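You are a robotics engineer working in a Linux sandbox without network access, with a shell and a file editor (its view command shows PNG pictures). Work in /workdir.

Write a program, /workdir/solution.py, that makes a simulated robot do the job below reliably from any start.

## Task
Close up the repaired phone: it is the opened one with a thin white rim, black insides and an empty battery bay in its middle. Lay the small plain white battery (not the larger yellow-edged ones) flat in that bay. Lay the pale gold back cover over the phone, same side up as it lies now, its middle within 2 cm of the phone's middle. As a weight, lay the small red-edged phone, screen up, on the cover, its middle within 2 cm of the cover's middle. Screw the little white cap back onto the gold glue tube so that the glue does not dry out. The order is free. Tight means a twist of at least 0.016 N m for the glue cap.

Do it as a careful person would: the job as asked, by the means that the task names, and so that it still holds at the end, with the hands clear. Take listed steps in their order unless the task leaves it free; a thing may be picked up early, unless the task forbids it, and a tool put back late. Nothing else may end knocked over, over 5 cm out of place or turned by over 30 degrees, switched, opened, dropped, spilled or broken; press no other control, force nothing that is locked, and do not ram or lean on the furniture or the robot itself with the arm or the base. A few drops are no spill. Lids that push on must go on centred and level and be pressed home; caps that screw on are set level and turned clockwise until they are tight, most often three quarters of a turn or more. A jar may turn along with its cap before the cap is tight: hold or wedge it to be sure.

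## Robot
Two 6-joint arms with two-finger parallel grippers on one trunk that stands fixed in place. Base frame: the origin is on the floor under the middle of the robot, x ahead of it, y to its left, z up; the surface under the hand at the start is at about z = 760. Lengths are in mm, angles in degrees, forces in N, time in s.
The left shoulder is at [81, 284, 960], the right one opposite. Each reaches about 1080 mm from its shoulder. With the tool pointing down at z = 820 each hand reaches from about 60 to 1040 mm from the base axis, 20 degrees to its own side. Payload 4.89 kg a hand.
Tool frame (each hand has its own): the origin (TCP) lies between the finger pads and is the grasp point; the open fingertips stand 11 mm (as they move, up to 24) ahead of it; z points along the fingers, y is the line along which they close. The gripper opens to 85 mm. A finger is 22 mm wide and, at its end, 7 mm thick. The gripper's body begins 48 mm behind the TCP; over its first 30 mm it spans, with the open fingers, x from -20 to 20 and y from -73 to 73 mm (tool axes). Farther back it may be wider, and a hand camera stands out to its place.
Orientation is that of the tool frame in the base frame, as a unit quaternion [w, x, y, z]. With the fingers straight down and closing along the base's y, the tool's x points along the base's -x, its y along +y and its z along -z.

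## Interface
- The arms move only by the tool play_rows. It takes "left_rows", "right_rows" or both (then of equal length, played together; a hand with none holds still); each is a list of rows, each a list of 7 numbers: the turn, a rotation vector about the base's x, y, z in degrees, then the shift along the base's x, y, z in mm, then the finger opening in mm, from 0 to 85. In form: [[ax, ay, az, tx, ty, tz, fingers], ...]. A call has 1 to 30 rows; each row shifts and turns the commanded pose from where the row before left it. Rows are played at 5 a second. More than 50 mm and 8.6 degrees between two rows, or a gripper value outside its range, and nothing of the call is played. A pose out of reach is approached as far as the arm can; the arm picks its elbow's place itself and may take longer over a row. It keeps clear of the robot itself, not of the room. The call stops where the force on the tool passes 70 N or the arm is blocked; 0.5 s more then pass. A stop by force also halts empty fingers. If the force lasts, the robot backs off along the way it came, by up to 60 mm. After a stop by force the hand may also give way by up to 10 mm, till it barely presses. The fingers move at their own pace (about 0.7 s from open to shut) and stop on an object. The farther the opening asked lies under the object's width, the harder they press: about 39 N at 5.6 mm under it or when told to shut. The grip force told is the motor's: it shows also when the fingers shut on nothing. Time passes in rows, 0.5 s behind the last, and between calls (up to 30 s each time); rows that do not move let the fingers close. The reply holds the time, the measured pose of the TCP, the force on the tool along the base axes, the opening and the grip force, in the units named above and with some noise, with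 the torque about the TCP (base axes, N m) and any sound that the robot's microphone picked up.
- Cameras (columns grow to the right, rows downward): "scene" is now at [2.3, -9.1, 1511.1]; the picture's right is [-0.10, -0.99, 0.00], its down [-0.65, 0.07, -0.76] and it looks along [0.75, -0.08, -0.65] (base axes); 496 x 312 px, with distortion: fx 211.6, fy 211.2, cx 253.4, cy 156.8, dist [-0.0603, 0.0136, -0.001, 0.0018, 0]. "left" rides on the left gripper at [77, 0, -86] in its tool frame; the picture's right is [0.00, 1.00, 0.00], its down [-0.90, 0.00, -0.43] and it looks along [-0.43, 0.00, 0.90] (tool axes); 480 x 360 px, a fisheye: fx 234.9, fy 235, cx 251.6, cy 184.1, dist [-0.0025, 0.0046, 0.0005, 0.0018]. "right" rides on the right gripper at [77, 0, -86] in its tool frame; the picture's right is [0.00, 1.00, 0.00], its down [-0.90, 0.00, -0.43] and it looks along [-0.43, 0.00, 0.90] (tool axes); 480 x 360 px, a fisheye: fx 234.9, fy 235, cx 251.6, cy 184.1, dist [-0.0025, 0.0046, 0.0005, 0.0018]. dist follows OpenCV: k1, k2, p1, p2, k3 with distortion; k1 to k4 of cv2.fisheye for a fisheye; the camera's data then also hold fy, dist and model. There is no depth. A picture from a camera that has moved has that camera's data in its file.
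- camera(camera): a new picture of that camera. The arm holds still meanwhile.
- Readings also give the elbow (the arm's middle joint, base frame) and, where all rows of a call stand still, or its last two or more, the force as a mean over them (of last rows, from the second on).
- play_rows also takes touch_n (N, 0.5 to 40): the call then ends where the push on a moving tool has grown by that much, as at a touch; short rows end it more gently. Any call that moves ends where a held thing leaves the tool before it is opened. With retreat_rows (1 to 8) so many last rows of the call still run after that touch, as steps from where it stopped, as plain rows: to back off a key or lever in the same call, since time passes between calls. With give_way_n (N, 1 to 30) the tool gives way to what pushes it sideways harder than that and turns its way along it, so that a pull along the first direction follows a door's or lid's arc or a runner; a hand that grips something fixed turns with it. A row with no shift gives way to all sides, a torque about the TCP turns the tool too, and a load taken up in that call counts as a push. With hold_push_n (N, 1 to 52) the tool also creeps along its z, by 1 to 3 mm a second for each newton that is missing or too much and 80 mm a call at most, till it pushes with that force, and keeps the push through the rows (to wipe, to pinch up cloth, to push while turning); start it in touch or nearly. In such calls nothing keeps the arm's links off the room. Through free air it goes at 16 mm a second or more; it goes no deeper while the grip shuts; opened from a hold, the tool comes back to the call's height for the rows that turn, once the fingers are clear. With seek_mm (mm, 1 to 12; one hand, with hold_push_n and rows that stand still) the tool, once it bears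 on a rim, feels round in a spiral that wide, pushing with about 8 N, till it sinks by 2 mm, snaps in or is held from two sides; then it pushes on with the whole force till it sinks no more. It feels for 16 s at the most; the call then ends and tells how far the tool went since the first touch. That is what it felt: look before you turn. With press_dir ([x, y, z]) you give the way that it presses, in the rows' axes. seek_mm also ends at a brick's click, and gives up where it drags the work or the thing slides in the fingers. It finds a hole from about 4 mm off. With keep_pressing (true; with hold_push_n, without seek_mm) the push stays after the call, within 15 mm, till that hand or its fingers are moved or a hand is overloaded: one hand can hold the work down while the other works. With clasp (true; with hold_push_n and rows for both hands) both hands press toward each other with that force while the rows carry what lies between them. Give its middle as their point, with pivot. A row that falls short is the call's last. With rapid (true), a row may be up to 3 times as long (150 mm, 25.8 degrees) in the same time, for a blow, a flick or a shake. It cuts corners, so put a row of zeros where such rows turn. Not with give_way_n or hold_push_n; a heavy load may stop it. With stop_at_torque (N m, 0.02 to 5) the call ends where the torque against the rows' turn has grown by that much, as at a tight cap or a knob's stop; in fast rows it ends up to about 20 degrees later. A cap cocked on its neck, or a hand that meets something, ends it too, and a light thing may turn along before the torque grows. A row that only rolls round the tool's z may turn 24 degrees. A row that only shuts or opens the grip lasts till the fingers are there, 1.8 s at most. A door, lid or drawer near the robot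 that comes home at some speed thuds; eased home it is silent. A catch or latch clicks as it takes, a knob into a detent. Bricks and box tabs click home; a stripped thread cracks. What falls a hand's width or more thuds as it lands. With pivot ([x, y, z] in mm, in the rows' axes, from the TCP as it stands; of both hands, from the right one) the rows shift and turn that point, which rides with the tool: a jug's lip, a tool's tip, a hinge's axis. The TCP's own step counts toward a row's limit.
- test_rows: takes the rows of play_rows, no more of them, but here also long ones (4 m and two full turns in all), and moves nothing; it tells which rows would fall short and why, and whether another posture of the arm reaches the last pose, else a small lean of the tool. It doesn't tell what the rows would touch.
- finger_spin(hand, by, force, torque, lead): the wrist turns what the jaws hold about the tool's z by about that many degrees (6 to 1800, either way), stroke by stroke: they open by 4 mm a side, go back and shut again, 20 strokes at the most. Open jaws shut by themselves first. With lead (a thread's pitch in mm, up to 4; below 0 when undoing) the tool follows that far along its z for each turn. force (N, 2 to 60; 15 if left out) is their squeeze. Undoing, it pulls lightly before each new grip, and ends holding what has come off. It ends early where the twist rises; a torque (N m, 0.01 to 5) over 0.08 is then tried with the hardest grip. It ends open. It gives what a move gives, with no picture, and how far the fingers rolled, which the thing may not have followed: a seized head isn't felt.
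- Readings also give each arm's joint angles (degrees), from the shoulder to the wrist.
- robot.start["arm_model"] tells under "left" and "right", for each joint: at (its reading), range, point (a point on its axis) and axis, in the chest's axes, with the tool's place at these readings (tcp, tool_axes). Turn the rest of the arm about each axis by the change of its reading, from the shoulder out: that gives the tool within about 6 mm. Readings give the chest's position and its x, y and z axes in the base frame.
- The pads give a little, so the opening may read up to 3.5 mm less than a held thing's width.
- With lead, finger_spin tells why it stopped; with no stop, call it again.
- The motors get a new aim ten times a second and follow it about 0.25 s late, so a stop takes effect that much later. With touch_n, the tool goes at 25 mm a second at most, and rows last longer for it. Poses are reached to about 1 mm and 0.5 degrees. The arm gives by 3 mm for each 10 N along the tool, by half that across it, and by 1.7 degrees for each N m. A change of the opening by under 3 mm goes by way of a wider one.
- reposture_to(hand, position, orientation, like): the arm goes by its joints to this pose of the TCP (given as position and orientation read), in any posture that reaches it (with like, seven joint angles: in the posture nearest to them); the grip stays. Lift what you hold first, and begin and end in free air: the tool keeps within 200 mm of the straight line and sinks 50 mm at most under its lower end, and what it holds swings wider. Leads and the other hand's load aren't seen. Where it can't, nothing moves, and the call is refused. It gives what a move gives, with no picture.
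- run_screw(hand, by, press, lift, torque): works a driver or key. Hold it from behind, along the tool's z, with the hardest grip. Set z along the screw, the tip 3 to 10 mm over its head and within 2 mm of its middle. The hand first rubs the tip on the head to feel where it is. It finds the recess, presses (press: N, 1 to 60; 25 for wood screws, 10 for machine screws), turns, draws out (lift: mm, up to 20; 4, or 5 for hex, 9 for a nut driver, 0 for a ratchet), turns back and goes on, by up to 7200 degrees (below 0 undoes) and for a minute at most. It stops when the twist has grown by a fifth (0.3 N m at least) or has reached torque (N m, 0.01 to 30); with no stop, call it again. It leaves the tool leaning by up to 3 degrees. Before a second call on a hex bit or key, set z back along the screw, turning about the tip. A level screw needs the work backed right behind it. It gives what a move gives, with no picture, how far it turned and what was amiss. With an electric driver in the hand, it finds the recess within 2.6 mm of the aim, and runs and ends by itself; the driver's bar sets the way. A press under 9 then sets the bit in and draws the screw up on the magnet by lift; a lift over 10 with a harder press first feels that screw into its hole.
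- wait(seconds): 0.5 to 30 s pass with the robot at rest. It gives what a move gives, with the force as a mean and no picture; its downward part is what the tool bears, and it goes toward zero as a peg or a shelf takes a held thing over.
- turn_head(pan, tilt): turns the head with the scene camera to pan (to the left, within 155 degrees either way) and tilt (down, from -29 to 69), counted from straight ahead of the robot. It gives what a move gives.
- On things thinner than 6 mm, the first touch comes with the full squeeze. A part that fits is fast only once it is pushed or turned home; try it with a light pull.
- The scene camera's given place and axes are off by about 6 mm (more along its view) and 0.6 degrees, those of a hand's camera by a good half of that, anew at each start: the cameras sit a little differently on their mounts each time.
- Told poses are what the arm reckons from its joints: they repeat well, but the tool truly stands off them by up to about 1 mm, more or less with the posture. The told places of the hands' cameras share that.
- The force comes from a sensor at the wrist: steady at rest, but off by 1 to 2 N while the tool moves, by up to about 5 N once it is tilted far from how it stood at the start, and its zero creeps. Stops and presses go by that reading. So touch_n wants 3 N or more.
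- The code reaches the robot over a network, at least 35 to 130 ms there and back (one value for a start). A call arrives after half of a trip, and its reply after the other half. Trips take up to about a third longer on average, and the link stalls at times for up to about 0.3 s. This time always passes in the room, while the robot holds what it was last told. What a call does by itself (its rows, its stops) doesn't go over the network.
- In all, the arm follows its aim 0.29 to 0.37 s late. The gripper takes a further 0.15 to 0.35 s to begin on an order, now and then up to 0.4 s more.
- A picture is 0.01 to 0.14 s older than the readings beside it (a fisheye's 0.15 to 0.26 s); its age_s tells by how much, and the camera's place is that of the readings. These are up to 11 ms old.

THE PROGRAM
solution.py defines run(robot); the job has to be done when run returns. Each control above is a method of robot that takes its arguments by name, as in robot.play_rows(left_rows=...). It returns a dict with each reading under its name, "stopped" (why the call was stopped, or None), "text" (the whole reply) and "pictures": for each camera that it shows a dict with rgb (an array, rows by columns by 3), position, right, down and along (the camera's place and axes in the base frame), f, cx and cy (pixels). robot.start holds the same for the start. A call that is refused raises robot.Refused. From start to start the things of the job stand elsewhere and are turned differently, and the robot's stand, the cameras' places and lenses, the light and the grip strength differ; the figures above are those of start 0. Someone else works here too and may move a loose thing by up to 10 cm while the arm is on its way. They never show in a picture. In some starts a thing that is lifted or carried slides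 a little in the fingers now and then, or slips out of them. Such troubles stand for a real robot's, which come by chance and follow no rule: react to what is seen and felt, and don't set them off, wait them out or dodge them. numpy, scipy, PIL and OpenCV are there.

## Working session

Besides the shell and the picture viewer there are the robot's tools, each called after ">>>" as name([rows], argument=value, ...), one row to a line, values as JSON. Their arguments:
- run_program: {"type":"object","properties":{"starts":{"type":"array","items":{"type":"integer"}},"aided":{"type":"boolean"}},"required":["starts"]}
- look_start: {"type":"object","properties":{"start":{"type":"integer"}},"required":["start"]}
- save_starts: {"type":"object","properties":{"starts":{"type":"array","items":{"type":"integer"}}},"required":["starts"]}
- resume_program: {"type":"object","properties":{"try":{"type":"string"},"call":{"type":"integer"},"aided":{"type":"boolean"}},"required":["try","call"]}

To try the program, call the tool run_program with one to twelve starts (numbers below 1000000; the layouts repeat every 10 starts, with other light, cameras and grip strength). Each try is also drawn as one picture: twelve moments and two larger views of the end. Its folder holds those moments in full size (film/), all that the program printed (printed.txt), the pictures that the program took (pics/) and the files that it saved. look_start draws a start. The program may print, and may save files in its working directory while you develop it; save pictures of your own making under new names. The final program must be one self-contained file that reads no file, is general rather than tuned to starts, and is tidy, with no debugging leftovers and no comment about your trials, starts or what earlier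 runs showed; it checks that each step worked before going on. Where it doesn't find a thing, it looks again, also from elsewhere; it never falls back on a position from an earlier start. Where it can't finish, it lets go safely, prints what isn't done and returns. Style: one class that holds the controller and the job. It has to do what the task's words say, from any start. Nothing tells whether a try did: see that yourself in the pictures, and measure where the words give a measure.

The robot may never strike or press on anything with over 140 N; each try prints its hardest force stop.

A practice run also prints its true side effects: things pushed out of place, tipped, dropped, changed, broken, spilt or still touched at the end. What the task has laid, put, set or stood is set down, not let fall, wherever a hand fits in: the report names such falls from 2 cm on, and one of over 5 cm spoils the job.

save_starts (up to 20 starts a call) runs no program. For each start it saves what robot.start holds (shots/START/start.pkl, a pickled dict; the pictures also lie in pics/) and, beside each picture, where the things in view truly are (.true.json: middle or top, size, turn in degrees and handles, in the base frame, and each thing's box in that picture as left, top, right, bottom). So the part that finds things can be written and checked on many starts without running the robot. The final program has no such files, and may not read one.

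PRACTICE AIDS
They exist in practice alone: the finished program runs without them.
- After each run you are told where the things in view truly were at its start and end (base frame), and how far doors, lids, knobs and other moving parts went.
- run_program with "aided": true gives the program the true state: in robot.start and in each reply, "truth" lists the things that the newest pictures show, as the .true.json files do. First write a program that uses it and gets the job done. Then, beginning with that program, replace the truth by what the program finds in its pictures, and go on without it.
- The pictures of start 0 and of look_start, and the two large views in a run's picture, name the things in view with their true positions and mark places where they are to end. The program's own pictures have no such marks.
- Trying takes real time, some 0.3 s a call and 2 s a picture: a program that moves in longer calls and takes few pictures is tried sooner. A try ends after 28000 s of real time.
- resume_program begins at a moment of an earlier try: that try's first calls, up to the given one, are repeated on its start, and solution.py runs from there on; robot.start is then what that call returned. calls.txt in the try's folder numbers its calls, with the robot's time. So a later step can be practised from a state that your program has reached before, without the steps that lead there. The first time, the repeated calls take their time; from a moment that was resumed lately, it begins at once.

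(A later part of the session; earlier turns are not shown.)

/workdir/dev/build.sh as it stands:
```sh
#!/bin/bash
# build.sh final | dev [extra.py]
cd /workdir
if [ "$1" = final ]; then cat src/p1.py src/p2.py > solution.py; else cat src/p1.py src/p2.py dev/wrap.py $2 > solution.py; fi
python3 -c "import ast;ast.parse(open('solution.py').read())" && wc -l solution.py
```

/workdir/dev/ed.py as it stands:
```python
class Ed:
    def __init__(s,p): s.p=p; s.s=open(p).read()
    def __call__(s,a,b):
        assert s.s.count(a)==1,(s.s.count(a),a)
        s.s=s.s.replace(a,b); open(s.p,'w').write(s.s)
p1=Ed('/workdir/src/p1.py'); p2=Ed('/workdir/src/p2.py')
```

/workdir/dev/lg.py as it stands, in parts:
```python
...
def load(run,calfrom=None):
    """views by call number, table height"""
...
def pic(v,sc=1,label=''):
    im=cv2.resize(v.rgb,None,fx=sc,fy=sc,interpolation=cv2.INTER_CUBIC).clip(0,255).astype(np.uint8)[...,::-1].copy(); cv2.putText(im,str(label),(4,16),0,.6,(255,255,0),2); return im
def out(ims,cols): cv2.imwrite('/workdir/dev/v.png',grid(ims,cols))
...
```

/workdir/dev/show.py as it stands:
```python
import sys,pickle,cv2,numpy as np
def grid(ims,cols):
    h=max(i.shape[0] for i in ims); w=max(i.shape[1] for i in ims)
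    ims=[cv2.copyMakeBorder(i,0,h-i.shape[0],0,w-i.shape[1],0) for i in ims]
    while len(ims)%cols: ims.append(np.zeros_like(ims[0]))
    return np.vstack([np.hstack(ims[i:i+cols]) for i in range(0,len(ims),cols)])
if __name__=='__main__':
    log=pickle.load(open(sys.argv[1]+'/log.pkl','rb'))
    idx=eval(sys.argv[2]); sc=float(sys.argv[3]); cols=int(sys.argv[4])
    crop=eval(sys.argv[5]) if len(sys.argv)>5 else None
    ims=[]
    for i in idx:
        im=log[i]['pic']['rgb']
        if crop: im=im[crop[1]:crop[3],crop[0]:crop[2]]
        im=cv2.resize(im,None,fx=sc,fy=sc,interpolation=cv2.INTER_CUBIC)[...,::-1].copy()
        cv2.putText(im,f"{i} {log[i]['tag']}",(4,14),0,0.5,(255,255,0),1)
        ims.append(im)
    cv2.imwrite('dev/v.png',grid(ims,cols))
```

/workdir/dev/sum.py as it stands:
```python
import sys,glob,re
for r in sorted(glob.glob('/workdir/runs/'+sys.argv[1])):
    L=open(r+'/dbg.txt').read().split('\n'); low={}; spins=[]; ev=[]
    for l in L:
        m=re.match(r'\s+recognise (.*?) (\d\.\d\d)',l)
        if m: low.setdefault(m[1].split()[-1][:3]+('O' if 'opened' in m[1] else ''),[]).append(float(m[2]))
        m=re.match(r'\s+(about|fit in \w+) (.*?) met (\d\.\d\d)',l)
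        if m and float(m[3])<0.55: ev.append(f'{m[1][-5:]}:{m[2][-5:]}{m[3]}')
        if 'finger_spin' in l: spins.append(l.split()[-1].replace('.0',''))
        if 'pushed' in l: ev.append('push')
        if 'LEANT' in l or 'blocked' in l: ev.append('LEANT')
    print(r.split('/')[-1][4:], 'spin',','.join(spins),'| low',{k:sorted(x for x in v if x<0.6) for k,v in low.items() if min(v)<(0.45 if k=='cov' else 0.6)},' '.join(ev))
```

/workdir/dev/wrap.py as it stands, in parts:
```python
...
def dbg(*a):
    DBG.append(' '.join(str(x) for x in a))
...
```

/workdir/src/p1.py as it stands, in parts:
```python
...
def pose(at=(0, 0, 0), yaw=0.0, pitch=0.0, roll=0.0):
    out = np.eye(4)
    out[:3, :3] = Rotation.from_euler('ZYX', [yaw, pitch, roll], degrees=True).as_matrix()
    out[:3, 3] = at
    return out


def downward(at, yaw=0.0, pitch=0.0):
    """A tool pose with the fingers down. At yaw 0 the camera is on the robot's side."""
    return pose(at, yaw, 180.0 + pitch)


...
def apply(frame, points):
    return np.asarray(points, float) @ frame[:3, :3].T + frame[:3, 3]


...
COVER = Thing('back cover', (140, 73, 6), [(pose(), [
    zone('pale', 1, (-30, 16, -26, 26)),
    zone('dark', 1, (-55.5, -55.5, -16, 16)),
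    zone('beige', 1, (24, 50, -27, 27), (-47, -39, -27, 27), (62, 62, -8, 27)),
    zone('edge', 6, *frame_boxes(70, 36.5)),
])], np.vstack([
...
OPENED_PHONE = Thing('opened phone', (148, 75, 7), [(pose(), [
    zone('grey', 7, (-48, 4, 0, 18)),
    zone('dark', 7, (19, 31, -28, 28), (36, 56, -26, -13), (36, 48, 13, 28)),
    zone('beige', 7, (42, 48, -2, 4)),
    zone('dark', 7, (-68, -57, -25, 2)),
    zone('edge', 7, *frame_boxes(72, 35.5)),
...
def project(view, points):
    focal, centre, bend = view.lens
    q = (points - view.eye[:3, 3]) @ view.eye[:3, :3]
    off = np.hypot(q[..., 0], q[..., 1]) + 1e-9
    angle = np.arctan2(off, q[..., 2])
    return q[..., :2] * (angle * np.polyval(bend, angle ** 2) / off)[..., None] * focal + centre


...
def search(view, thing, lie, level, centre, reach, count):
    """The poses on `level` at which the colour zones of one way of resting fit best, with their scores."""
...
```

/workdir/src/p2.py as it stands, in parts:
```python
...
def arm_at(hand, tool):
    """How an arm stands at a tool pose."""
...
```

>>> run_program(starts=[74,75,76,77,78,79,80,81,82,83,84,85])

```text
start 74: the program ran to its end; ended at 446 s after 204 calls; force stops 0; side effects: none; picture: runs/028_start74/film.png
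truly, at the start (base frame, mm): spare battery middle [614.0, 154.0, 762.0], turned 70.0 degrees; battery bay top [805.0, 126.0, 776.0], turned -90.0 degrees; back cover middle [427.0, 101.0, 763.0], turned -90.0 degrees; opened phone middle [824.0, 127.0, 776.0], turned -90.0 degrees; phone middle [615.0, 62.0, 765.0], turned -90.0 degrees; glue tube middle [669.0, -103.0, 769.0], turned -45.0 degrees; glue cap middle [670.0, -230.0, 771.0], turned -90.0 degrees; speaker module middle [761.0, 127.0, 778.0], turned -90.0 degrees; screwdriver middle [799.0, 225.0, 775.0], turned -155.0 degrees; board cover middle [868.0, 127.0, 778.0], turned -90.0 degrees; wallet flap middle [889.0, -305.0, 773.0], turned to 0.0 degrees (shut 178.0, open 0.0); bit wallet middle [895.0, -202.0, 778.0], turned -93.0 degrees; opening strip middle [829.0, -31.0, 772.0], turned -85.0 degrees; tweezer leg middle [839.0, 17.0, 776.0], turned to -0.0 degrees (shut 0.0, open 3.0); screw dish middle [665.0, -575.0, 767.0], turned -90.0 degrees; backless phone middle [928.0, 301.0, 783.0], turned -87.0 degrees
truly, at the end (base frame, mm): battery bay top [805.0, 126.0, 776.0], turned -90.0 degrees; back cover middle [824.0, 126.0, 783.0], turned -90.0 degrees; opened phone middle [824.0, 127.0, 776.0], turned -90.0 degrees; phone middle [823.0, 126.0, 786.0], turned -89.0 degrees; glue tube middle [668.0, -103.0, 769.0], turned -46.0 degrees; screw dish middle [665.0, -575.0, 767.0], turned -90.0 degrees; swivel cap middle [774.0, 279.0, 775.0], turned to 0.0 degrees (shut 0.0, open 360.0); screwdriver middle [799.0, 225.0, 775.0], turned -155.0 degrees; temperature dial middle [763.0, -678.0, 790.0], turned to 0.0 degrees (shut 0.0, open 120.0); glue cap middle [698.0, -74.0, 769.0], turned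 134.0 degrees
truly, parts that move: wallet flap turns from 178 (shut) to 0 (open) degrees: 0 at the start, 0 to 0 on the way, 0 at the end; tweezer leg turns from 0 (shut) to 3 (open) degrees: -0 at the start, -0 to -0 on the way, -0 at the end; swivel cap turns from 0 (shut) to 360 (open) degrees: 0 at the start, 0 to 0 on the way, 0 at the end; temperature dial turns from 0 (shut) to 120 (open) degrees: 0 at the start, 0 to 0 on the way, 0 at the end; power key slides from 0 (shut) to 1 (open) mm: -0 at the start, -0 to -0 on the way, -0 at the end
The battery slipped out of the fingers.
All done.
calls 205 t 446.0 cpu 45

start 75: the program ran to its end; ended at 529 s after 249 calls; force stops 0; side effects: none; picture: runs/028_start75/film.png
truly, at the start (base frame, mm): spare battery middle [469.0, 317.0, 762.0], turned -44.0 degrees; battery bay top [855.0, 226.0, 776.0], turned -90.0 degrees; back cover middle [639.0, 106.0, 763.0], turned -90.0 degrees; opened phone middle [874.0, 227.0, 776.0], turned -90.0 degrees; phone middle [512.0, -36.0, 765.0], turned -90.0 degrees; glue tube middle [719.0, -3.0, 769.0], turned -45.0 degrees; glue cap middle [720.0, -130.0, 771.0], turned -90.0 degrees; speaker module middle [811.0, 227.0, 778.0], turned -90.0 degrees; screwdriver middle [849.0, 325.0, 775.0], turned -155.0 degrees; board cover middle [918.0, 227.0, 778.0], turned -90.0 degrees; tweezer leg middle [889.0, 117.0, 776.0], turned to -0.0 degrees (shut 0.0, open 3.0); opening strip middle [880.0, 69.0, 772.0], turned -85.0 degrees; backless phone middle [978.0, 401.0, 783.0], turned -87.0 degrees; long phone frame middle [977.0, 399.0, 775.0], turned -85.0 degrees; bit wallet middle [945.0, -102.0, 778.0], turned -93.0 degrees; pry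 lever middle [993.0, 318.0, 774.0], turned -97.0 degrees
truly, at the end (base frame, mm): battery bay top [855.0, 226.0, 776.0], turned -90.0 degrees; back cover middle [874.0, 226.0, 783.0], turned -90.0 degrees; opened phone middle [874.0, 227.0, 776.0], turned -90.0 degrees; phone middle [873.0, 227.0, 786.0], turned -90.0 degrees; glue tube middle [716.0, -5.0, 769.0], turned -45.0 degrees; screw dish middle [715.0, -475.0, 767.0], turned -90.0 degrees; swivel cap middle [824.0, 379.0, 775.0], turned to 0.0 degrees (shut 0.0, open 360.0); screwdriver middle [849.0, 325.0, 775.0], turned -155.0 degrees
truly, parts that move: tweezer leg turns from 0 (shut) to 3 (open) degrees: -0 at the start, -0 to -0 on the way, -0 at the end; temperature dial turns from 0 (shut) to 120 (open) degrees: 0 at the start, 0 to 0 on the way, 0 at the end; warming plate switch turns from -12 (shut) to 12 (open) degrees: -12 at the start, -12 to -12 on the way, -12 at the end; swivel cap turns from 0 (shut) to 360 (open) degrees: 0 at the start, 0 to 0 on the way, 0 at the end; wallet flap turns from 178 (shut) to 0 (open) degrees: 0 at the start, 0 to 0 on the way, 0 at the end; clamp jaw turns from 0 (shut) to 20 (open) degrees: -0.2 at the start, -0.2 to -0.2 on the way, -0.2 at the end
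The battery slipped out of the fingers.
The battery is not where it was.
The back cover slipped out of the fingers.
All done.
calls 250 t 529.1 cpu 50

start 76: the program ran to its end; ended at 518 s after 260 calls; force stops 0; side effects: none; picture: runs/028_start76/film.png
truly, at the start (base frame, mm): spare battery middle [516.0, 356.0, 762.0], turned 9.0 degrees; battery bay top [855.0, 126.0, 776.0], turned -90.0 degrees; back cover middle [657.0, -4.0, 763.0], turned -90.0 degrees; opened phone middle [874.0, 127.0, 776.0], turned -90.0 degrees; phone middle [558.0, 75.0, 765.0], turned -90.0 degrees; glue tube middle [719.0, -103.0, 769.0], turned -45.0 degrees; glue cap middle [720.0, -230.0, 771.0], turned -90.0 degrees; wallet flap middle [939.0, -305.0, 773.0], turned to 0.0 degrees (shut 178.0, open 0.0); bit wallet middle [945.0, -202.0, 778.0], turned -93.0 degrees; opening strip middle [879.0, -31.0, 772.0], turned -85.0 degrees; screwdriver middle [849.0, 225.0, 775.0], turned -155.0 degrees; speaker module middle [811.0, 127.0, 778.0], turned -90.0 degrees; screw dish middle [715.0, -575.0, 767.0], turned -90.0 degrees; tweezer leg middle [889.0, 17.0, 776.0], turned to -0.0 degrees (shut 0.0, open 3.0); tweezers middle [898.0, 18.0, 772.0], turned -106.0 degrees; pointed spudger middle [930.0, -3.0, 775.0], turned -81.0 degrees
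truly, at the end (base frame, mm): battery bay top [855.0, 126.0, 776.0], turned -90.0 degrees; back cover middle [873.0, 127.0, 783.0], turned -90.0 degrees; opened phone middle [874.0, 127.0, 776.0], turned -90.0 degrees; phone middle [873.0, 126.0, 786.0], turned -89.0 degrees; glue tube middle [718.0, -104.0, 769.0], turned -44.0 degrees; screw dish middle [715.0, -575.0, 767.0], turned -90.0 degrees; swivel cap middle [822.0, 277.0, 775.0], turned to 0.1 degrees (shut 0.0, open 360.0); screwdriver middle [849.0, 225.0, 775.0], turned -153.0 degrees
truly, parts that move: wallet flap turns from 178 (shut) to 0 (open) degrees: 0 at the start, 0 to 0 on the way, 0 at the end; tweezer leg turns from 0 (shut) to 3 (open) degrees: -0 at the start, -0 to -0 on the way, -0 at the end; swivel cap turns from 0 (shut) to 360 (open) degrees: 0 at the start, 0 to 0.1 on the way, 0.1 at the end; power key slides from 0 (shut) to 1 (open) mm: -0 at the start, -0 to -0 on the way, -0 at the end
The battery is not where it was.
The battery slipped out of the fingers.
The back cover slipped out of the fingers.
All done.
calls 261 t 518.1 cpu 46

start 77: the program ran to its end; ended at 420 s after 187 calls; force stops 0; side effects: none; picture: runs/028_start77/film.png
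truly, at the start (base frame, mm): spare battery middle [589.0, 187.0, 762.0], turned -32.0 degrees; battery bay top [855.0, 176.0, 776.0], turned -90.0 degrees; back cover middle [563.0, 45.0, 763.0], turned -90.0 degrees; opened phone middle [874.0, 177.0, 776.0], turned -90.0 degrees; phone middle [602.0, -47.0, 765.0], turned -90.0 degrees; glue tube middle [719.0, -53.0, 769.0], turned -45.0 degrees; glue cap middle [720.0, -180.0, 771.0], turned -90.0 degrees; speaker module middle [811.0, 177.0, 778.0], turned -90.0 degrees; screw dish middle [715.0, -525.0, 767.0], turned -90.0 degrees; screwdriver middle [849.0, 275.0, 775.0], turned -155.0 degrees
truly, at the end (base frame, mm): battery bay top [855.0, 176.0, 776.0], turned -90.0 degrees; back cover middle [874.0, 176.0, 783.0], turned -90.0 degrees; opened phone middle [874.0, 177.0, 776.0], turned -90.0 degrees; phone middle [873.0, 177.0, 786.0], turned -90.0 degrees; glue tube middle [718.0, -52.0, 769.0], turned -45.0 degrees; screw dish middle [715.0, -525.0, 767.0], turned -90.0 degrees; swivel cap middle [824.0, 329.0, 775.0], turned to 0.0 degrees (shut 0.0, open 360.0); screwdriver middle [849.0, 275.0, 775.0], turned -155.0 degrees
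truly, parts that move: temperature dial turns from 0 (shut) to 120 (open) degrees: 0 at the start, 0 to 0 on the way, 0 at the end; tweezer leg turns from 0 (shut) to 3 (open) degrees: -0 at the start, -0 to -0 on the way, -0 at the end; swivel cap turns from 0 (shut) to 360 (open) degrees: 0 at the start, 0 to 0 on the way, 0 at the end; wallet flap turns from 178 (shut) to 0 (open) degrees: 0 at the start, 0 to 0 on the way, 0 at the end; clamp jaw turns from 0 (shut) to 20 (open) degrees: -0.2 at the start, -0.2 to -0.2 on the way, -0.2 at the end; power key slides from 0 (shut) to 1 (open) mm: -0 at the start, -0 to -0 on the way, -0 at the end
All done.
calls 188 t 419.8 cpu 44

start 78: the program ran to its end; ended at 464 s after 206 calls; force stops 0; side effects: none; picture: runs/028_start78/film.png
truly, at the start (base frame, mm): spare battery middle [514.0, 352.0, 762.0], turned 34.0 degrees; battery bay top [805.0, 126.0, 776.0], turned -90.0 degrees; back cover middle [529.0, -122.0, 763.0], turned -90.0 degrees; opened phone middle [824.0, 127.0, 776.0], turned -90.0 degrees; phone middle [424.0, 80.0, 765.0], turned -90.0 degrees; glue tube middle [669.0, -103.0, 769.0], turned -45.0 degrees; screwdriver middle [799.0, 225.0, 775.0], turned -155.0 degrees; glue cap middle [670.0, -230.0, 771.0], turned -90.0 degrees; speaker module middle [761.0, 127.0, 778.0], turned -90.0 degrees; backless phone middle [928.0, 301.0, 783.0], turned -87.0 degrees; long phone frame middle [927.0, 299.0, 775.0], turned -85.0 degrees; nylon spudger middle [929.0, 256.0, 774.0], turned -87.0 degrees; board cover middle [868.0, 127.0, 778.0], turned -90.0 degrees; pry stick middle [939.0, 232.0, 773.0], turned -94.0 degrees; steel spudger middle [943.0, 245.0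, 773.0], turned -90.0 degrees; pry lever middle [943.0, 218.0, 774.0], turned -97.0 degrees
truly, at the end (base frame, mm): battery bay top [805.0, 126.0, 776.0], turned -90.0 degrees; back cover middle [824.0, 126.0, 783.0], turned -90.0 degrees; opened phone middle [824.0, 127.0, 776.0], turned -90.0 degrees; phone middle [823.0, 127.0, 786.0], turned -90.0 degrees; glue tube middle [670.0, -101.0, 769.0], turned -46.0 degrees; screw dish middle [665.0, -575.0, 767.0], turned -90.0 degrees; swivel cap middle [774.0, 279.0, 775.0], turned to 0.0 degrees (shut 0.0, open 360.0); screwdriver middle [799.0, 225.0, 775.0], turned -155.0 degrees; temperature dial middle [763.0, -678.0, 790.0], turned to 0.0 degrees (shut 0.0, open 120.0); glue cap middle [699.0, -73.0, 769.0], turned 134.0 degrees
truly, parts that move: tweezer leg turns from 0 (shut) to 3 (open) degrees: -0 at the start, -0 to -0 on the way, -0 at the end; swivel cap turns from 0 (shut) to 360 (open) degrees: 0 at the start, 0 to 0 on the way, 0 at the end; temperature dial turns from 0 (shut) to 120 (open) degrees: 0 at the start, 0 to 0 on the way, 0 at the end; wallet flap turns from 178 (shut) to 0 (open) degrees: 0 at the start, 0 to 0 on the way, 0 at the end; power key slides from 0 (shut) to 1 (open) mm: -0 at the start, -0 to -0 on the way, -0 at the end
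The battery is not where it was.
All done.
calls 207 t 464.0 cpu 46

start 79: the program ran to its end; ended at 439 s after 188 calls; force stops 0; side effects: none; picture: runs/028_start79/film.png
truly, at the start (base frame, mm): spare battery middle [776.0, 436.0, 762.0], turned -22.0 degrees; battery bay top [905.0, 226.0, 776.0], turned -90.0 degrees; back cover middle [538.0, 233.0, 763.0], turned -90.0 degrees; opened phone middle [924.0, 227.0, 776.0], turned -90.0 degrees; phone middle [635.0, -39.0, 765.0], turned -90.0 degrees; glue tube middle [769.0, -3.0, 769.0], turned -45.0 degrees; glue cap middle [770.0, -130.0, 771.0], turned -90.0 degrees; screw dish middle [765.0, -475.0, 767.0], turned -90.0 degrees; wallet flap middle [989.0, -205.0, 773.0], turned to 0.0 degrees (shut 178.0, open 0.0)
truly, at the end (base frame, mm): battery bay top [905.0, 226.0, 776.0], turned -90.0 degrees; back cover middle [924.0, 226.0, 783.0], turned -90.0 degrees; opened phone middle [924.0, 227.0, 776.0], turned -90.0 degrees; phone middle [924.0, 227.0, 786.0], turned -90.0 degrees; glue tube middle [766.0, -3.0, 769.0], turned -46.0 degrees; screw dish middle [765.0, -475.0, 767.0], turned -90.0 degrees; swivel cap middle [874.0, 379.0, 775.0], turned to 0.0 degrees (shut 0.0, open 360.0); temperature dial middle [863.0, -578.0, 790.0], turned to 0.0 degrees (shut 0.0, open 120.0)
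truly, parts that move: wallet flap turns from 178 (shut) to 0 (open) degrees: 0 at the start, 0 to 0 on the way, 0 at the end; temperature dial turns from 0 (shut) to 120 (open) degrees: 0 at the start, 0 to 0 on the way, 0 at the end; tweezer leg turns from 0 (shut) to 3 (open) degrees: -0 at the start, -0 to -0 on the way, -0 at the end; swivel cap turns from 0 (shut) to 360 (open) degrees: 0 at the start, 0 to 0 on the way, 0 at the end
All done.
calls 189 t 439.2 cpu 43

start 80: the program ran to its end; ended at 431 s after 177 calls; force stops 0; side effects: none; picture: runs/028_start80/film.png
truly, at the start (base frame, mm): spare battery middle [585.0, 361.0, 762.0], turned 72.0 degrees; battery bay top [855.0, 226.0, 776.0], turned -90.0 degrees; back cover middle [721.0, 244.0, 763.0], turned -90.0 degrees; opened phone middle [874.0, 227.0, 776.0], turned -90.0 degrees; phone middle [545.0, -22.0, 765.0], turned -90.0 degrees; glue tube middle [719.0, -3.0, 769.0], turned -45.0 degrees; glue cap middle [720.0, -130.0, 771.0], turned -90.0 degrees; screwdriver middle [849.0, 325.0, 775.0], turned -155.0 degrees; speaker module middle [811.0, 227.0, 778.0], turned -90.0 degrees; screw dish middle [715.0, -475.0, 767.0], turned -90.0 degrees; wallet flap middle [939.0, -205.0, 773.0], turned to 0.0 degrees (shut 178.0, open 0.0); bit wallet middle [945.0, -102.0, 778.0], turned -93.0 degrees; opening strip middle [880.0, 69.0, 772.0], turned -85.0 degrees; board cover middle [918.0, 227.0, 778.0], turned -90.0 degrees; backless phone middle [978.0, 401.0, 783.0], turned -87.0 degrees; long phone frame middle [977.0, 399.0, 775.0], turned -85.0 degrees
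truly, at the end (base frame, mm): battery bay top [855.0, 226.0, 776.0], turned -90.0 degrees; back cover middle [874.0, 226.0, 783.0], turned -90.0 degrees; opened phone middle [874.0, 227.0, 776.0], turned -90.0 degrees; phone middle [873.0, 227.0, 786.0], turned -90.0 degrees; glue tube middle [719.0, -5.0, 769.0], turned -45.0 degrees; screw dish middle [715.0, -475.0, 767.0], turned -90.0 degrees; swivel cap middle [824.0, 379.0, 775.0], turned to 0.0 degrees (shut 0.0, open 360.0); temperature dial middle [813.0, -578.0, 790.0], turned to 0.0 degrees (shut 0.0, open 120.0); screwdriver middle [849.0, 325.0, 775.0], turned -155.0 degrees
truly, parts that move: wallet flap turns from 178 (shut) to 0 (open) degrees: 0 at the start, 0 to 0 on the way, 0 at the end; temperature dial turns from 0 (shut) to 120 (open) degrees: 0 at the start, 0 to 0 on the way, 0 at the end; warming plate switch turns from -12 (shut) to 12 (open) degrees: -12 at the start, -12 to -12 on the way, -12 at the end; tweezer leg turns from 0 (shut) to 3 (open) degrees: -0 at the start, -0 to -0 on the way, -0 at the end; swivel cap turns from 0 (shut) to 360 (open) degrees: 0 at the start, 0 to 0 on the way, 0 at the end; power key slides from 0 (shut) to 1 (open) mm: -0 at the start, -0 to -0 on the way, -0 at the end; clamp jaw turns from 0 (shut) to 20 (open) degrees: -0.2 at the start, -0.2 to -0.2 on the way, -0.2 at the end
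All done.
calls 178 t 430.9 cpu 42

start 81: the program ran to its end; ended at 464 s after 215 calls; force stops 0; side effects: none; picture: runs/028_start81/film.png
truly, at the start (base frame, mm): spare battery middle [600.0, 332.0, 762.0], turned 108.0 degrees; battery bay top [855.0, 126.0, 776.0], turned -90.0 degrees; back cover middle [493.0, 68.0, 763.0], turned -90.0 degrees; opened phone middle [874.0, 127.0, 776.0], turned -90.0 degrees; phone middle [586.0, -61.0, 765.0], turned -90.0 degrees; glue tube middle [719.0, -103.0, 769.0], turned -45.0 degrees; glue cap middle [720.0, -230.0, 771.0], turned -90.0 degrees; speaker module middle [811.0, 127.0, 778.0], turned -90.0 degrees; screwdriver middle [849.0, 225.0, 775.0], turned -155.0 degrees; opening strip middle [879.0, -31.0, 772.0], turned -85.0 degrees; tweezer leg middle [889.0, 17.0, 776.0], turned to -0.0 degrees (shut 0.0, open 3.0); tweezers middle [898.0, 18.0, 772.0], turned -106.0 degrees
truly, at the end (base frame, mm): battery bay top [855.0, 126.0, 776.0], turned -90.0 degrees; back cover middle [874.0, 125.0, 783.0], turned -91.0 degrees; opened phone middle [874.0, 127.0, 776.0], turned -90.0 degrees; phone middle [874.0, 125.0, 786.0], turned -90.0 degrees; glue tube middle [719.0, -103.0, 769.0], turned -45.0 degrees; screw dish middle [715.0, -575.0, 767.0], turned -90.0 degrees; swivel cap middle [824.0, 279.0, 775.0], turned to 0.0 degrees (shut 0.0, open 360.0); screwdriver middle [849.0, 225.0, 775.0], turned -155.0 degrees
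truly, parts that move: tweezer leg turns from 0 (shut) to 3 (open) degrees: -0 at the start, -0 to -0 on the way, -0 at the end; swivel cap turns from 0 (shut) to 360 (open) degrees: 0 at the start, 0 to 0 on the way, 0 at the end; wallet flap turns from 178 (shut) to 0 (open) degrees: 0 at the start, 0 to 0 on the way, 0 at the end; clamp jaw turns from 0 (shut) to 20 (open) degrees: -0.2 at the start, -0.2 to -0.2 on the way, -0.2 at the end; power key slides from 0 (shut) to 1 (open) mm: -0 at the start, -0 to -0 on the way, -0 at the end
The red phone slipped out of the fingers.
All done.
calls 216 t 463.5 cpu 47

start 82: the program ran to its end; ended at 499 s after 219 calls; force stops 0; side effects: none; picture: runs/028_start82/film.png
truly, at the start (base frame, mm): spare battery middle [516.0, 179.0, 762.0], turned 9.0 degrees; battery bay top [905.0, 126.0, 776.0], turned -90.0 degrees; back cover middle [654.0, 228.0, 763.0], turned -90.0 degrees; opened phone middle [924.0, 127.0, 776.0], turned -90.0 degrees; phone middle [515.0, -4.0, 765.0], turned -90.0 degrees; glue tube middle [769.0, -103.0, 769.0], turned -45.0 degrees; screwdriver middle [899.0, 225.0, 775.0], turned -155.0 degrees; speaker module middle [861.0, 127.0, 778.0], turned -90.0 degrees; glue cap middle [770.0, -230.0, 771.0], turned -90.0 degrees; backless phone middle [1028.0, 300.0, 783.0], turned -87.0 degrees; long phone frame middle [1027.0, 299.0, 775.0], turned -85.0 degrees; nylon spudger middle [1029.0, 256.0, 774.0], turned -87.0 degrees; board cover middle [968.0, 127.0, 778.0], turned -90.0 degrees; steel spudger middle [1043.0, 245.0, 773.0], turned -90.0 degrees; pry stick middle [1039.0, 232.0, 773.0], turned -94.0 degrees; pry lever middle [1043.0, 218.0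, 774.0], turned -97.0 degrees
truly, at the end (base frame, mm): battery bay top [905.0, 126.0, 776.0], turned -90.0 degrees; back cover middle [925.0, 126.0, 783.0], turned -90.0 degrees; opened phone middle [924.0, 127.0, 776.0], turned -90.0 degrees; phone middle [924.0, 127.0, 786.0], turned -90.0 degrees; glue tube middle [767.0, -103.0, 769.0], turned -46.0 degrees; screw dish middle [765.0, -575.0, 767.0], turned -90.0 degrees; swivel cap middle [874.0, 279.0, 775.0], turned to 0.0 degrees (shut 0.0, open 360.0)
truly, parts that move: tweezer leg turns from 0 (shut) to 3 (open) degrees: -0 at the start, -0 to -0 on the way, -0 at the end; swivel cap turns from 0 (shut) to 360 (open) degrees: 0 at the start, 0 to 0 on the way, 0 at the end; wallet flap turns from 178 (shut) to 0 (open) degrees: 0 at the start, 0 to 0 on the way, 0 at the end; power key slides from 0 (shut) to 1 (open) mm: -0 at the start, -0 to -0 on the way, -0 at the end
The battery slipped out of the fingers.
All done.
calls 220 t 499.1 cpu 45

start 83: the program ran to its end; ended at 440 s after 195 calls; force stops 0; side effects: none; picture: runs/028_start83/film.png
truly, at the start (base frame, mm): spare battery middle [429.0, 331.0, 762.0], turned -144.0 degrees; battery bay top [805.0, 126.0, 776.0], turned -90.0 degrees; back cover middle [483.0, 57.0, 763.0], turned -90.0 degrees; opened phone middle [824.0, 127.0, 776.0], turned -90.0 degrees; phone middle [553.0, -157.0, 765.0], turned -90.0 degrees; glue tube middle [669.0, -103.0, 769.0], turned -45.0 degrees; glue cap middle [670.0, -230.0, 771.0], turned -90.0 degrees; screwdriver middle [799.0, 225.0, 775.0], turned -155.0 degrees; speaker module middle [761.0, 127.0, 778.0], turned -90.0 degrees; board cover middle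 [868.0, 127.0, 778.0], turned -90.0 degrees; backless phone middle [928.0, 301.0, 783.0], turned -87.0 degrees; long phone frame middle [927.0, 299.0, 775.0], turned -85.0 degrees; nylon spudger middle [929.0, 256.0, 774.0], turned -87.0 degrees; opening strip middle [829.0, -31.0, 772.0], turned -85.0 degrees; bit wallet middle [895.0, -202.0, 778.0], turned -93.0 degrees; pry lever middle [943.0, 218.0, 774.0], turned -97.0 degrees
truly, at the end (base frame, mm): battery bay top [805.0, 126.0, 776.0], turned -90.0 degrees; back cover middle [824.0, 126.0, 783.0], turned -90.0 degrees; opened phone middle [824.0, 127.0, 776.0], turned -90.0 degrees; phone middle [823.0, 127.0, 786.0], turned -90.0 degrees; glue tube middle [668.0, -104.0, 769.0], turned -45.0 degrees; screw dish middle [665.0, -575.0, 767.0], turned -90.0 degrees; swivel cap middle [774.0, 279.0, 775.0], turned to 0.0 degrees (shut 0.0, open 360.0); screwdriver middle [799.0, 225.0, 775.0], turned -155.0 degrees; temperature dial middle [763.0, -678.0, 790.0], turned to 0.0 degrees (shut 0.0, open 120.0); glue cap middle [698.0, -75.0, 769.0], turned 135.0 degrees
truly, parts that move: tweezer leg turns from 0 (shut) to 3 (open) degrees: -0 at the start, -0 to -0 on the way, -0 at the end; swivel cap turns from 0 (shut) to 360 (open) degrees: 0 at the start, 0 to 0 on the way, 0 at the end; temperature dial turns from 0 (shut) to 120 (open) degrees: 0 at the start, 0 to 0 on the way, 0 at the end; wallet flap turns from 178 (shut) to 0 (open) degrees: 0 at the start, 0 to 0 on the way, 0 at the end; power key slides from 0 (shut) to 1 (open) mm: -0 at the start, -0 to -0 on the way, -0 at the end
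All done.
calls 196 t 440.4 cpu 43

start 84: the program ran to its end; ended at 475 s after 211 calls; force stops 0; side effects: none; picture: runs/028_start84/film.png
truly, at the start (base frame, mm): spare battery middle [614.0, 154.0, 762.0], turned 70.0 degrees; battery bay top [805.0, 126.0, 776.0], turned -90.0 degrees; back cover middle [427.0, 101.0, 763.0], turned -90.0 degrees; opened phone middle [824.0, 127.0, 776.0], turned -90.0 degrees; phone middle [615.0, 62.0, 765.0], turned -90.0 degrees; glue tube middle [669.0, -103.0, 769.0], turned -45.0 degrees; glue cap middle [670.0, -230.0, 771.0], turned -90.0 degrees; screwdriver middle [799.0, 225.0, 775.0], turned -155.0 degrees; speaker module middle [761.0, 127.0, 778.0], turned -90.0 degrees; bit wallet middle [895.0, -202.0, 778.0], turned -93.0 degrees; wallet flap middle [889.0, -305.0, 773.0], turned to 0.0 degrees (shut 178.0, open 0.0); opening strip middle [829.0, -31.0, 772.0], turned -85.0 degrees; tweezer leg middle [839.0, 17.0, 776.0], turned to -0.0 degrees (shut 0.0, open 3.0); pointed spudger middle [880.0, -3.0, 775.0], turned -81.0 degrees; board cover middle [868.0, 127.0, 778.0], turned -90.0 degrees; backless phone middle [928.0, 301.0, 783.0], turned -87.0 degrees
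truly, at the end (base frame, mm): battery bay top [805.0, 126.0, 776.0], turned -90.0 degrees; back cover middle [824.0, 127.0, 783.0], turned -90.0 degrees; opened phone middle [824.0, 127.0, 776.0], turned -90.0 degrees; phone middle [823.0, 128.0, 786.0], turned -90.0 degrees; glue tube middle [669.0, -103.0, 769.0], turned -45.0 degrees; screw dish middle [665.0, -575.0, 767.0], turned -90.0 degrees; swivel cap middle [774.0, 279.0, 775.0], turned to 0.0 degrees (shut 0.0, open 360.0); screwdriver middle [799.0, 225.0, 775.0], turned -155.0 degrees; temperature dial middle [763.0, -678.0, 790.0], turned to 0.0 degrees (shut 0.0, open 120.0); speaker module middle [761.0, 127.0, 778.0], turned -90.0 degrees; glue cap middle [699.0, -74.0, 769.0], turned 135.0 degrees
truly, parts that move: wallet flap turns from 178 (shut) to 0 (open) degrees: 0 at the start, 0 to 0 on the way, 0 at the end; tweezer leg turns from 0 (shut) to 3 (open) degrees: -0 at the start, -0 to -0 on the way, -0 at the end; swivel cap turns from 0 (shut) to 360 (open) degrees: 0 at the start, 0 to 0 on the way, 0 at the end; temperature dial turns from 0 (shut) to 120 (open) degrees: 0 at the start, 0 to 0 on the way, 0 at the end; clamp jaw turns from 0 (shut) to 20 (open) degrees: -0.2 at the start, -0.2 to -0.2 on the way, -0.2 at the end; power key slides from 0 (shut) to 1 (open) mm: -0 at the start, -0 to -0 on the way, -0 at the end
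The battery is not where it was.
All done.
calls 212 t 475.4 cpu 47

start 85: the program ran to its end; ended at 545 s after 265 calls; force stops 0; side effects: none; picture: runs/028_start85/film.png
truly, at the start (base frame, mm): spare battery middle [469.0, 317.0, 762.0], turned -44.0 degrees; battery bay top [855.0, 226.0, 776.0], turned -90.0 degrees; back cover middle [639.0, 106.0, 763.0], turned -90.0 degrees; opened phone middle [874.0, 227.0, 776.0], turned -90.0 degrees; phone middle [512.0, -36.0, 765.0], turned -90.0 degrees; glue tube middle [719.0, -3.0, 769.0], turned -45.0 degrees; glue cap middle [720.0, -130.0, 771.0], turned -90.0 degrees; speaker module middle [811.0, 227.0, 778.0], turned -90.0 degrees; screwdriver middle [849.0, 325.0, 775.0], turned -155.0 degrees; opening strip middle [880.0, 69.0, 772.0], turned -85.0 degrees
truly, at the end (base frame, mm): battery bay top [855.0, 226.0, 776.0], turned -90.0 degrees; back cover middle [874.0, 227.0, 783.0], turned -90.0 degrees; opened phone middle [874.0, 227.0, 776.0], turned -90.0 degrees; phone middle [874.0, 227.0, 786.0], turned -90.0 degrees; glue tube middle [717.0, -6.0, 769.0], turned -45.0 degrees; screw dish middle [715.0, -475.0, 767.0], turned -90.0 degrees; swivel cap middle [824.0, 379.0, 775.0], turned to 0.0 degrees (shut 0.0, open 360.0); temperature dial middle [813.0, -578.0, 790.0], turned to 0.0 degrees (shut 0.0, open 120.0); screwdriver middle [849.0, 325.0, 775.0], turned -155.0 degrees; speaker module middle [811.0, 227.0, 778.0], turned -90.0 degrees; warming plate switch middle [822.0, -615.0, 791.0], turned to -12.0 degrees (shut -12.0, open 12.0)
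truly, parts that move: temperature dial turns from 0 (shut) to 120 (open) degrees: 0 at the start, 0 to 0 on the way, 0 at the end; warming plate switch turns from -12 (shut) to 12 (open) degrees: -12 at the start, -12 to -12 on the way, -12 at the end; tweezer leg turns from 0 (shut) to 3 (open) degrees: -0 at the start, -0 to -0 on the way, -0 at the end; swivel cap turns from 0 (shut) to 360 (open) degrees: 0 at the start, 0 to 0 on the way, 0 at the end; wallet flap turns from 178 (shut) to 0 (open) degrees: 0 at the start, 0 to 0 on the way, 0 at the end; power key slides from 0 (shut) to 1 (open) mm: -0 at the start, -0 to -0 on the way, -0 at the end
The back cover slipped out of the fingers.
The opened phone is not where it was.
The red phone slipped out of the fingers.
All done.
calls 266 t 545.1 cpu 50
```

```bash
cd /workdir && python3 dev/sum.py '028*' | cut -c1-220; sed -n '/picked back cover/,/recognise glue tube/p' runs/028_start85/dbg.txt | cut -c1-140 | head -50; echo; sed -n '/survey/,/picked back cover/p' runs/028_start76/dbg.txt | cut -c1-140 | head -50
```

```text
start74 spin 349,1,1 | low {'bat': [0.13]} push
start75 spin 349,0,0 | low {'bat': [0.27, 0.27, 0.4]} about:ttery0.21
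start76 spin 350,1,1 | low {} about:ttery0.26
start77 spin 354,1,1 | low {} 
start78 spin 368,1,1 | low {} about:ttery0.23
start79 spin 355,1,1 | low {} 
start80 spin 352,1,1 | low {} 
start81 spin 356,1,1 | low {'pho': [0.13]} 
start82 spin 347,1,1 | low {} 
start83 spin 342,1,6 | low {} 
start84 spin 340,1,0 | low {'cov': [0.43, 0.56, 0.56]} about:ttery0.22
start85 spin 352,1,8 | low {'pho': [0.02, 0.4]} n lay:phone0.25 n lay:phone0.46
[84] picked back cover left [ -0.   0.  16. 180.   0. 180.] open 73.3 F 24.7 tool [ 638.9  104.7  776.   179.7   -0.6 -179.7]
  [85] t=171.7 play_rows: stopped in row 9 (left hand): the held thing left the tool; the commanded pose is now the  
  recognise back cover 0.80 [784.3 207.6 775.2  -1.2 -12.6   0.9]
  recognise back cover 0.79 [782.5 208.  775.2  -0.5 -14.   -0.7]
  recognise back cover 0.79 [782.6 207.9 775.2  -0.8 -13.7  -0.1]
[98] lower 21.7 False z=782.4 tips=771.5 F=[0.4, -0.7, 0.2]
[98] rise -2.0 least -12.9 opening 85
  about back cover met 0.69 d=[ 1.4 -0.1  0.1 -0.3  0.5  0.1]
[102] picked back cover left [ -0.   0.  16. 180.   0. 180.] open 72.8 F 24.0 tool [ 780.5  207.8  788.7  179.2   13.6 -180. ]
  about back cover met 0.85 d=[-0.2 -0.5  0.2  0.   0.4 -0.2]
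  fit in lay opened phone met 0.25 d=[-0.  0.  0. -0.  0.  0.]
[108] lower 35.0 True z=775.7 tips=760.5 F=[-0.3, -0.3, 0.7]
[110] set down goal [640.  200.  760.1   0.    0.   -0. ]
  recognise opened phone 0.90 [873.3 226.  771.8   0.    0.    0. ]
  recognise battery 0.92 [853.8 224.9 775.9  -0.1   0.    0. ]
  recognise back cover 0.86 [639.9 199.8 760.1   0.1   0.    0. ]
[122] lower 21.5 True z=771.7 tips=760.2 F=[-0.7, -0.3, 1.0]
[122] rise 0.8 least -0.5 opening 85
  about back cover met 0.81 d=[-0.1  0.2 -0.1  0.   0.1  0. ]
[125] picked back cover left [ -0.   0.  16. 180.   0. 180.] open 72.8 F 24.4 tool [640.  199.7 777.  180.    0.1 179.9]
  about back cover met 0.80 d=[-0.5 -0.6 -0.2 -0.3  0.3 -0.1]
  fit in lay opened phone met 0.46 d=[-0.   0.1 -0.  -0.2 -0.   0. ]
[131] lower 35.0 True z=796.9 tips=781.7 F=[-0.8, -0.7, 1.0]
[133] set down goal [873.3 226.1 779.3  -0.1   0.    0. ]
  recognise back cover 0.67 [873.3 226.1 779.1  -0.2   0.    0. ]
  recognise red phone 0.90 [511.4 -37.4 760.2  -0.1   0.    0. ]
[144] lower 26.8 True z=773.5 tips=760.0 F=[-1.1, -0.4, 1.2]
[144] rise -0.2 least -1.8 opening 78
  about red phone met 1.00 d=[ 0.1  0.1 -0.1  0.   0.   0. ]
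[149] picked red phone left [ -4.    0.   20.2 180.    0.  180. ] open 61.9 F 27.4 tool [ 508.   -37.5  780.4 -180.     0.1 -179.5]
  [150] t=273.7 play_rows: stopped in row 8 (left hand): the held thing left the tool; the commanded pose is now the  
  recognise red phone 0.02 [585.8 -17.7 760.1   4.2   0.    0. ]
  recognise red phone 0.40 [536.6 -25.6 760.    0.1   0.    0. ]
  recognise red phone 0.90 [526.7 -25.3 760.   -0.1   0.    0. ]
  recognise back cover 0.62 [873.5 226.7 779.7  -0.2   0.    0. ]
  recognise red phone 0.91 [526.7 -25.4 759.8  -0.1   0.    0. ]
[176] lower 27.6 True z=773.7 tips=760.2 F=[-0.5, 0.0, 0.9]
[176] rise 0.4 least -1.4 opening 78
  about red phone met 0.98 d=[-0.1 -0.5  0.1  0.1 -0.1 -0. ]
[184] picked red phone left [ -4.    0.   20.2 180.    0.  180. ] open 61.9 F 27.7 tool [ 522.5  -25.7  780.2 -179.9   -0.3  179.5]
  about red phone met 0.67 d=[-0.3 -0.9 -1.   0.1  0.8  0. ]
  fit in lay back cover met 0.98 d=[-0.1 -0.5 -0.   0.2  0.  -0. ]
[188] lower 35.0 True z=804.5 tips=786.3 F=[-0.4, 0.2, 1.1]
[190] set down goal [873.4 226.2 780.7  -0.    0.    0. ]
  recognise red phone 0.77 [873.9 226.  780.1  -0.    0.    0. ]
  recognise back cover 0.53 [873.6 226.9 779.3  -0.2   0.    0. ]
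  recognise glue tube 0.74 [718.4  -4.5 759.8  44.8   0.    0. ]

[46] survey opened phone[873.2 126.4 770.7   0.4] battery[516.2 352.8 758.7  99.1] back cover[656.1  -3.7 758.8   0.3] red phone[558.4  74.3
  recognise opened phone 0.87 [873.9 126.7 772.2   0.1   0.    0. ]
  recognise battery 0.91 [516.2 354.  760.1  98.6   0.    0. ]
[57] lower 19.2 True z=778.9 tips=764.1 F=[-0.3, -0.2, 0.6]
[57] rise 4.0 least -0.0 opening 74
  about battery met 0.26 d=[ 0.  -5.1  0.  -2.7 -0.   0. ]
[61] pick TROUBLE the battery is not where it was
  recognise opened phone 0.74 [874.4 126.7 771.8   0.1   0.    0. ]
  recognise battery 0.88 [577.9 372.2 760.3  94.7   0.    0. ]
  recognise battery 0.96 [578.3 372.1 760.2  94.9   0.    0. ]
[78] lower 19.4 True z=774.9 tips=760.1 F=[0.5, -0.4, 0.3]
[78] rise -0.1 least -0.1 opening 74
  about battery met 0.97 d=[ 1.2  0.3 -0.2 -0.3  0.5  0.1]
[83] picked battery left [ -0.    0.   19.5 180.    0.  180. ] open 58.0 F 35.5 tool [ 577.9  373.4  779.6  -84.9    0.1 -179.8]
  [84] t=166.6 play_rows: stopped in row 14 (left hand): the held thing left the tool; the commanded pose is now the 
  recognise battery 0.91 [816.9 176.5 777.7   2.4   0.1 -11. ]
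  recognise battery 0.94 [816.8 176.7 777.4   2.5  -0.  -10.7]
  recognise opened phone 0.76 [874.2 126.7 772.    0.1   0.    0. ]
  recognise battery 0.94 [817.  176.7 777.7   2.4  -0.3 -10.8]
[105] lower 19.2 False z=786.9 tips=774.3 F=[0.2, 0.6, 0.3]
[105] rise -2.0 least -3.8 opening 80
  about battery met 0.68 d=[ 0.3 -2.2 -0.3  0.3  0.1  0.3]
[112] picked battery left [  -0.    0.   18.   90.    0. -180.] open 64.0 F 36.1 tool [817.4 177.8 793.5  92.2  10.9 179.4]
  about battery met 0.95 d=[ 0.3  1.4 -0.1 -0.4 -0.4  0.1]
  fit in lay opened phone met 0.87 d=[-0.4  0.5  0.1  0.  -0.   0. ]
[117] lower 35.0 True z=796.8 tips=779.1 F=[0.3, -0.1, 0.4]
[119] set down goal [855.  126.2 776.    0.1   0.    0. ]
  recognise opened phone 0.92 [873.8 126.8 772.6   0.2   0.    0. ]
  recognise battery 0.82 [854.9 126.7 776.6  -0.2   0.    0. ]
  recognise back cover 0.84 [656.9  -4.  760.5  -0.1   0.    0. ]
[130] lower 21.1 True z=771.1 tips=760.2 F=[0.0, -0.6, 0.4]
[130] rise -0.2 least -0.9 opening 85
  about back cover met 0.86 d=[-0.7 -0.2 -0.  -0.  -0.1 -0. ]
[134] picked back cover left [ -0.   0.  16. 180.   0. 180.] open 72.8 F 36.1 tool [656.1  -3.7 776.5 179.5  -0.2 179.7]
```

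```bash
cd /workdir && for r in runs/02[4568]_*; do grep -A1 'about back cover' $r/dbg.txt | grep 'fit in lay' | awk '{printf "%s ", $7}'; done | tr ' ' '\n' | sort -n | tr '\n' ' '; echo; for r in runs/02[4568]_*; do grep -A1 'about battery' $r/dbg.txt | grep 'fit in lay' | awk '{printf "%s ", $7}'; done | tr ' ' '\n' | sort -n | head -12 | tr '\n' ' '; echo; for r in runs/02[4568]_*; do grep -A1 'about red phone' $r/dbg.txt | grep 'fit in lay' | awk '{printf "%s ", $7}'; done | tr ' ' '\n' | sort -n | head -12| tr '\n' ' '; cd dev; cat > t22.py <<'E'
from lg import *
V,z,log=load('028_start85')
idx=[i for i in V if 102<i<131]; print(idx)
f=pose((873.3,226.,771.8))
ims=[]
for i in (idx[0],idx[-1]):
    v=V[i]; im=pic(v,1.3,i)
    for p in project(v,apply(f,OPENED_PHONE.edges[:,:3])): cv2.circle(im,tuple(((p+.5)*1.3).astype(int)),1,(0,255,0),-1)
    ims.append(im)
out(ims,2)
E
python3 t22.py
```

```text
0.25 0.46 0.50 0.58 0.62 0.62 0.67 0.67 0.67 0.67 0.67 0.67 0.67 0.71 0.71 0.71 0.71 0.71 0.71 0.71 0.71 0.71 0.75 0.75 0.85 0.88 0.88 0.91 0.91 0.93 0.97 0.97 0.97 0.97 0.97 0.97 0.97 0.97 1.00 1.00 1.00 1.00 
0.62 0.64 0.71 0.72 0.73 0.75 0.75 0.77 0.82 0.82 0.82 0.83 
0.77 0.83 0.84 0.87 0.89 0.89 0.89 0.91 0.91 0.91 0.91 0.93 [104, 113, 115, 117, 119, 124, 127]
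```

View /workdir/dev/v.png

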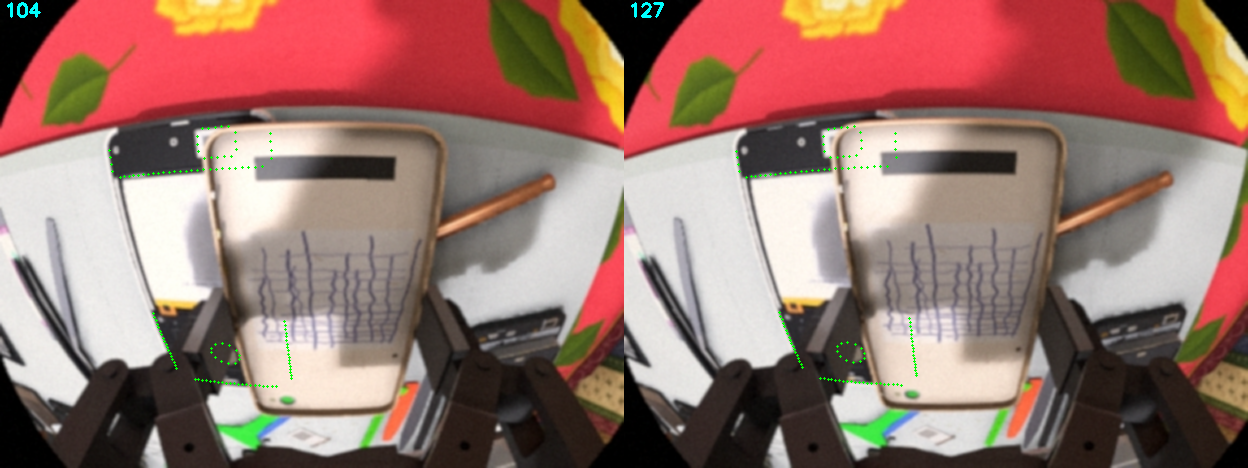

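```bash
cd /workdir/dev && cat > t23.py <<'E'
from lg import *
import glob,re
for r in sorted(glob.glob('/workdir/runs/028_*'))[:10]:
    L=open(r+'/dbg.txt').read()
    b=re.search(r'borders \[(.*?)\] \[(.*?)\] \[(.*?)\]',L); c=np.array(b[2].split(),float); cur=pose(c[:3],c[3])
    p=np.array(re.search(r'recognise opened phone \S+ \[(.*?)\]',L)[1].split(),float)
    o=[]
    for aside in (0,55,75,90):
        for yaw in (0,180):
            t=downward(p[:3]+(0,aside,40),yaw); a=arm_at('left',t)
            o.append('%4.0f/%3.0f'%(-apply(np.linalg.inv(cur),a.bulges)[:,0].max()-72,a.spare))
    print(r[-2:],*o)
E
python3 t23.py
```

```text
74  123/105  123/105   78/123   78/123   62/129   62/129   49/133   49/133
75  138/ 87  138/ 87   94/ 98   94/ 98   78/101   78/101   66/103   66/103
76  122/ 56  122/ 56   76/ 74   76/ 74   60/ 79   60/ 79   48/ 83   48/ 83
77  135/ 73  135/ 73   89/ 87   89/ 87   73/ 92   73/ 92   61/ 94   61/ 94
78  122/105  122/105   77/123   77/123   61/128   61/128   49/132   49/132
79  130/ 37  130/ 37   85/ 47   85/ 47   69/ 50   69/ 50   57/ 52   57/ 52
80  141/ 85  141/ 85   97/ 96   97/ 96   81/ 99   81/ 99   69/101   69/101
81  123/ 56  123/ 56   77/ 73   77/ 73   61/ 79   61/ 79   48/ 82   48/ 82
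82  120/  9  120/  9   74/ 26   74/ 26   58/ 31   58/ 31   46/ 34   46/ 34
83  126/104  126/104   80/122   80/122   64/128   64/128   52/132   52/132
```

```bash
cd /workdir/dev && python3 - <<'E'
from ed import *
p2("aside = 55 if thing is COVER","aside = 75 if thing is COVER")
E
cd .. && dev/build.sh dev
```

```text
1647 solution.py
```

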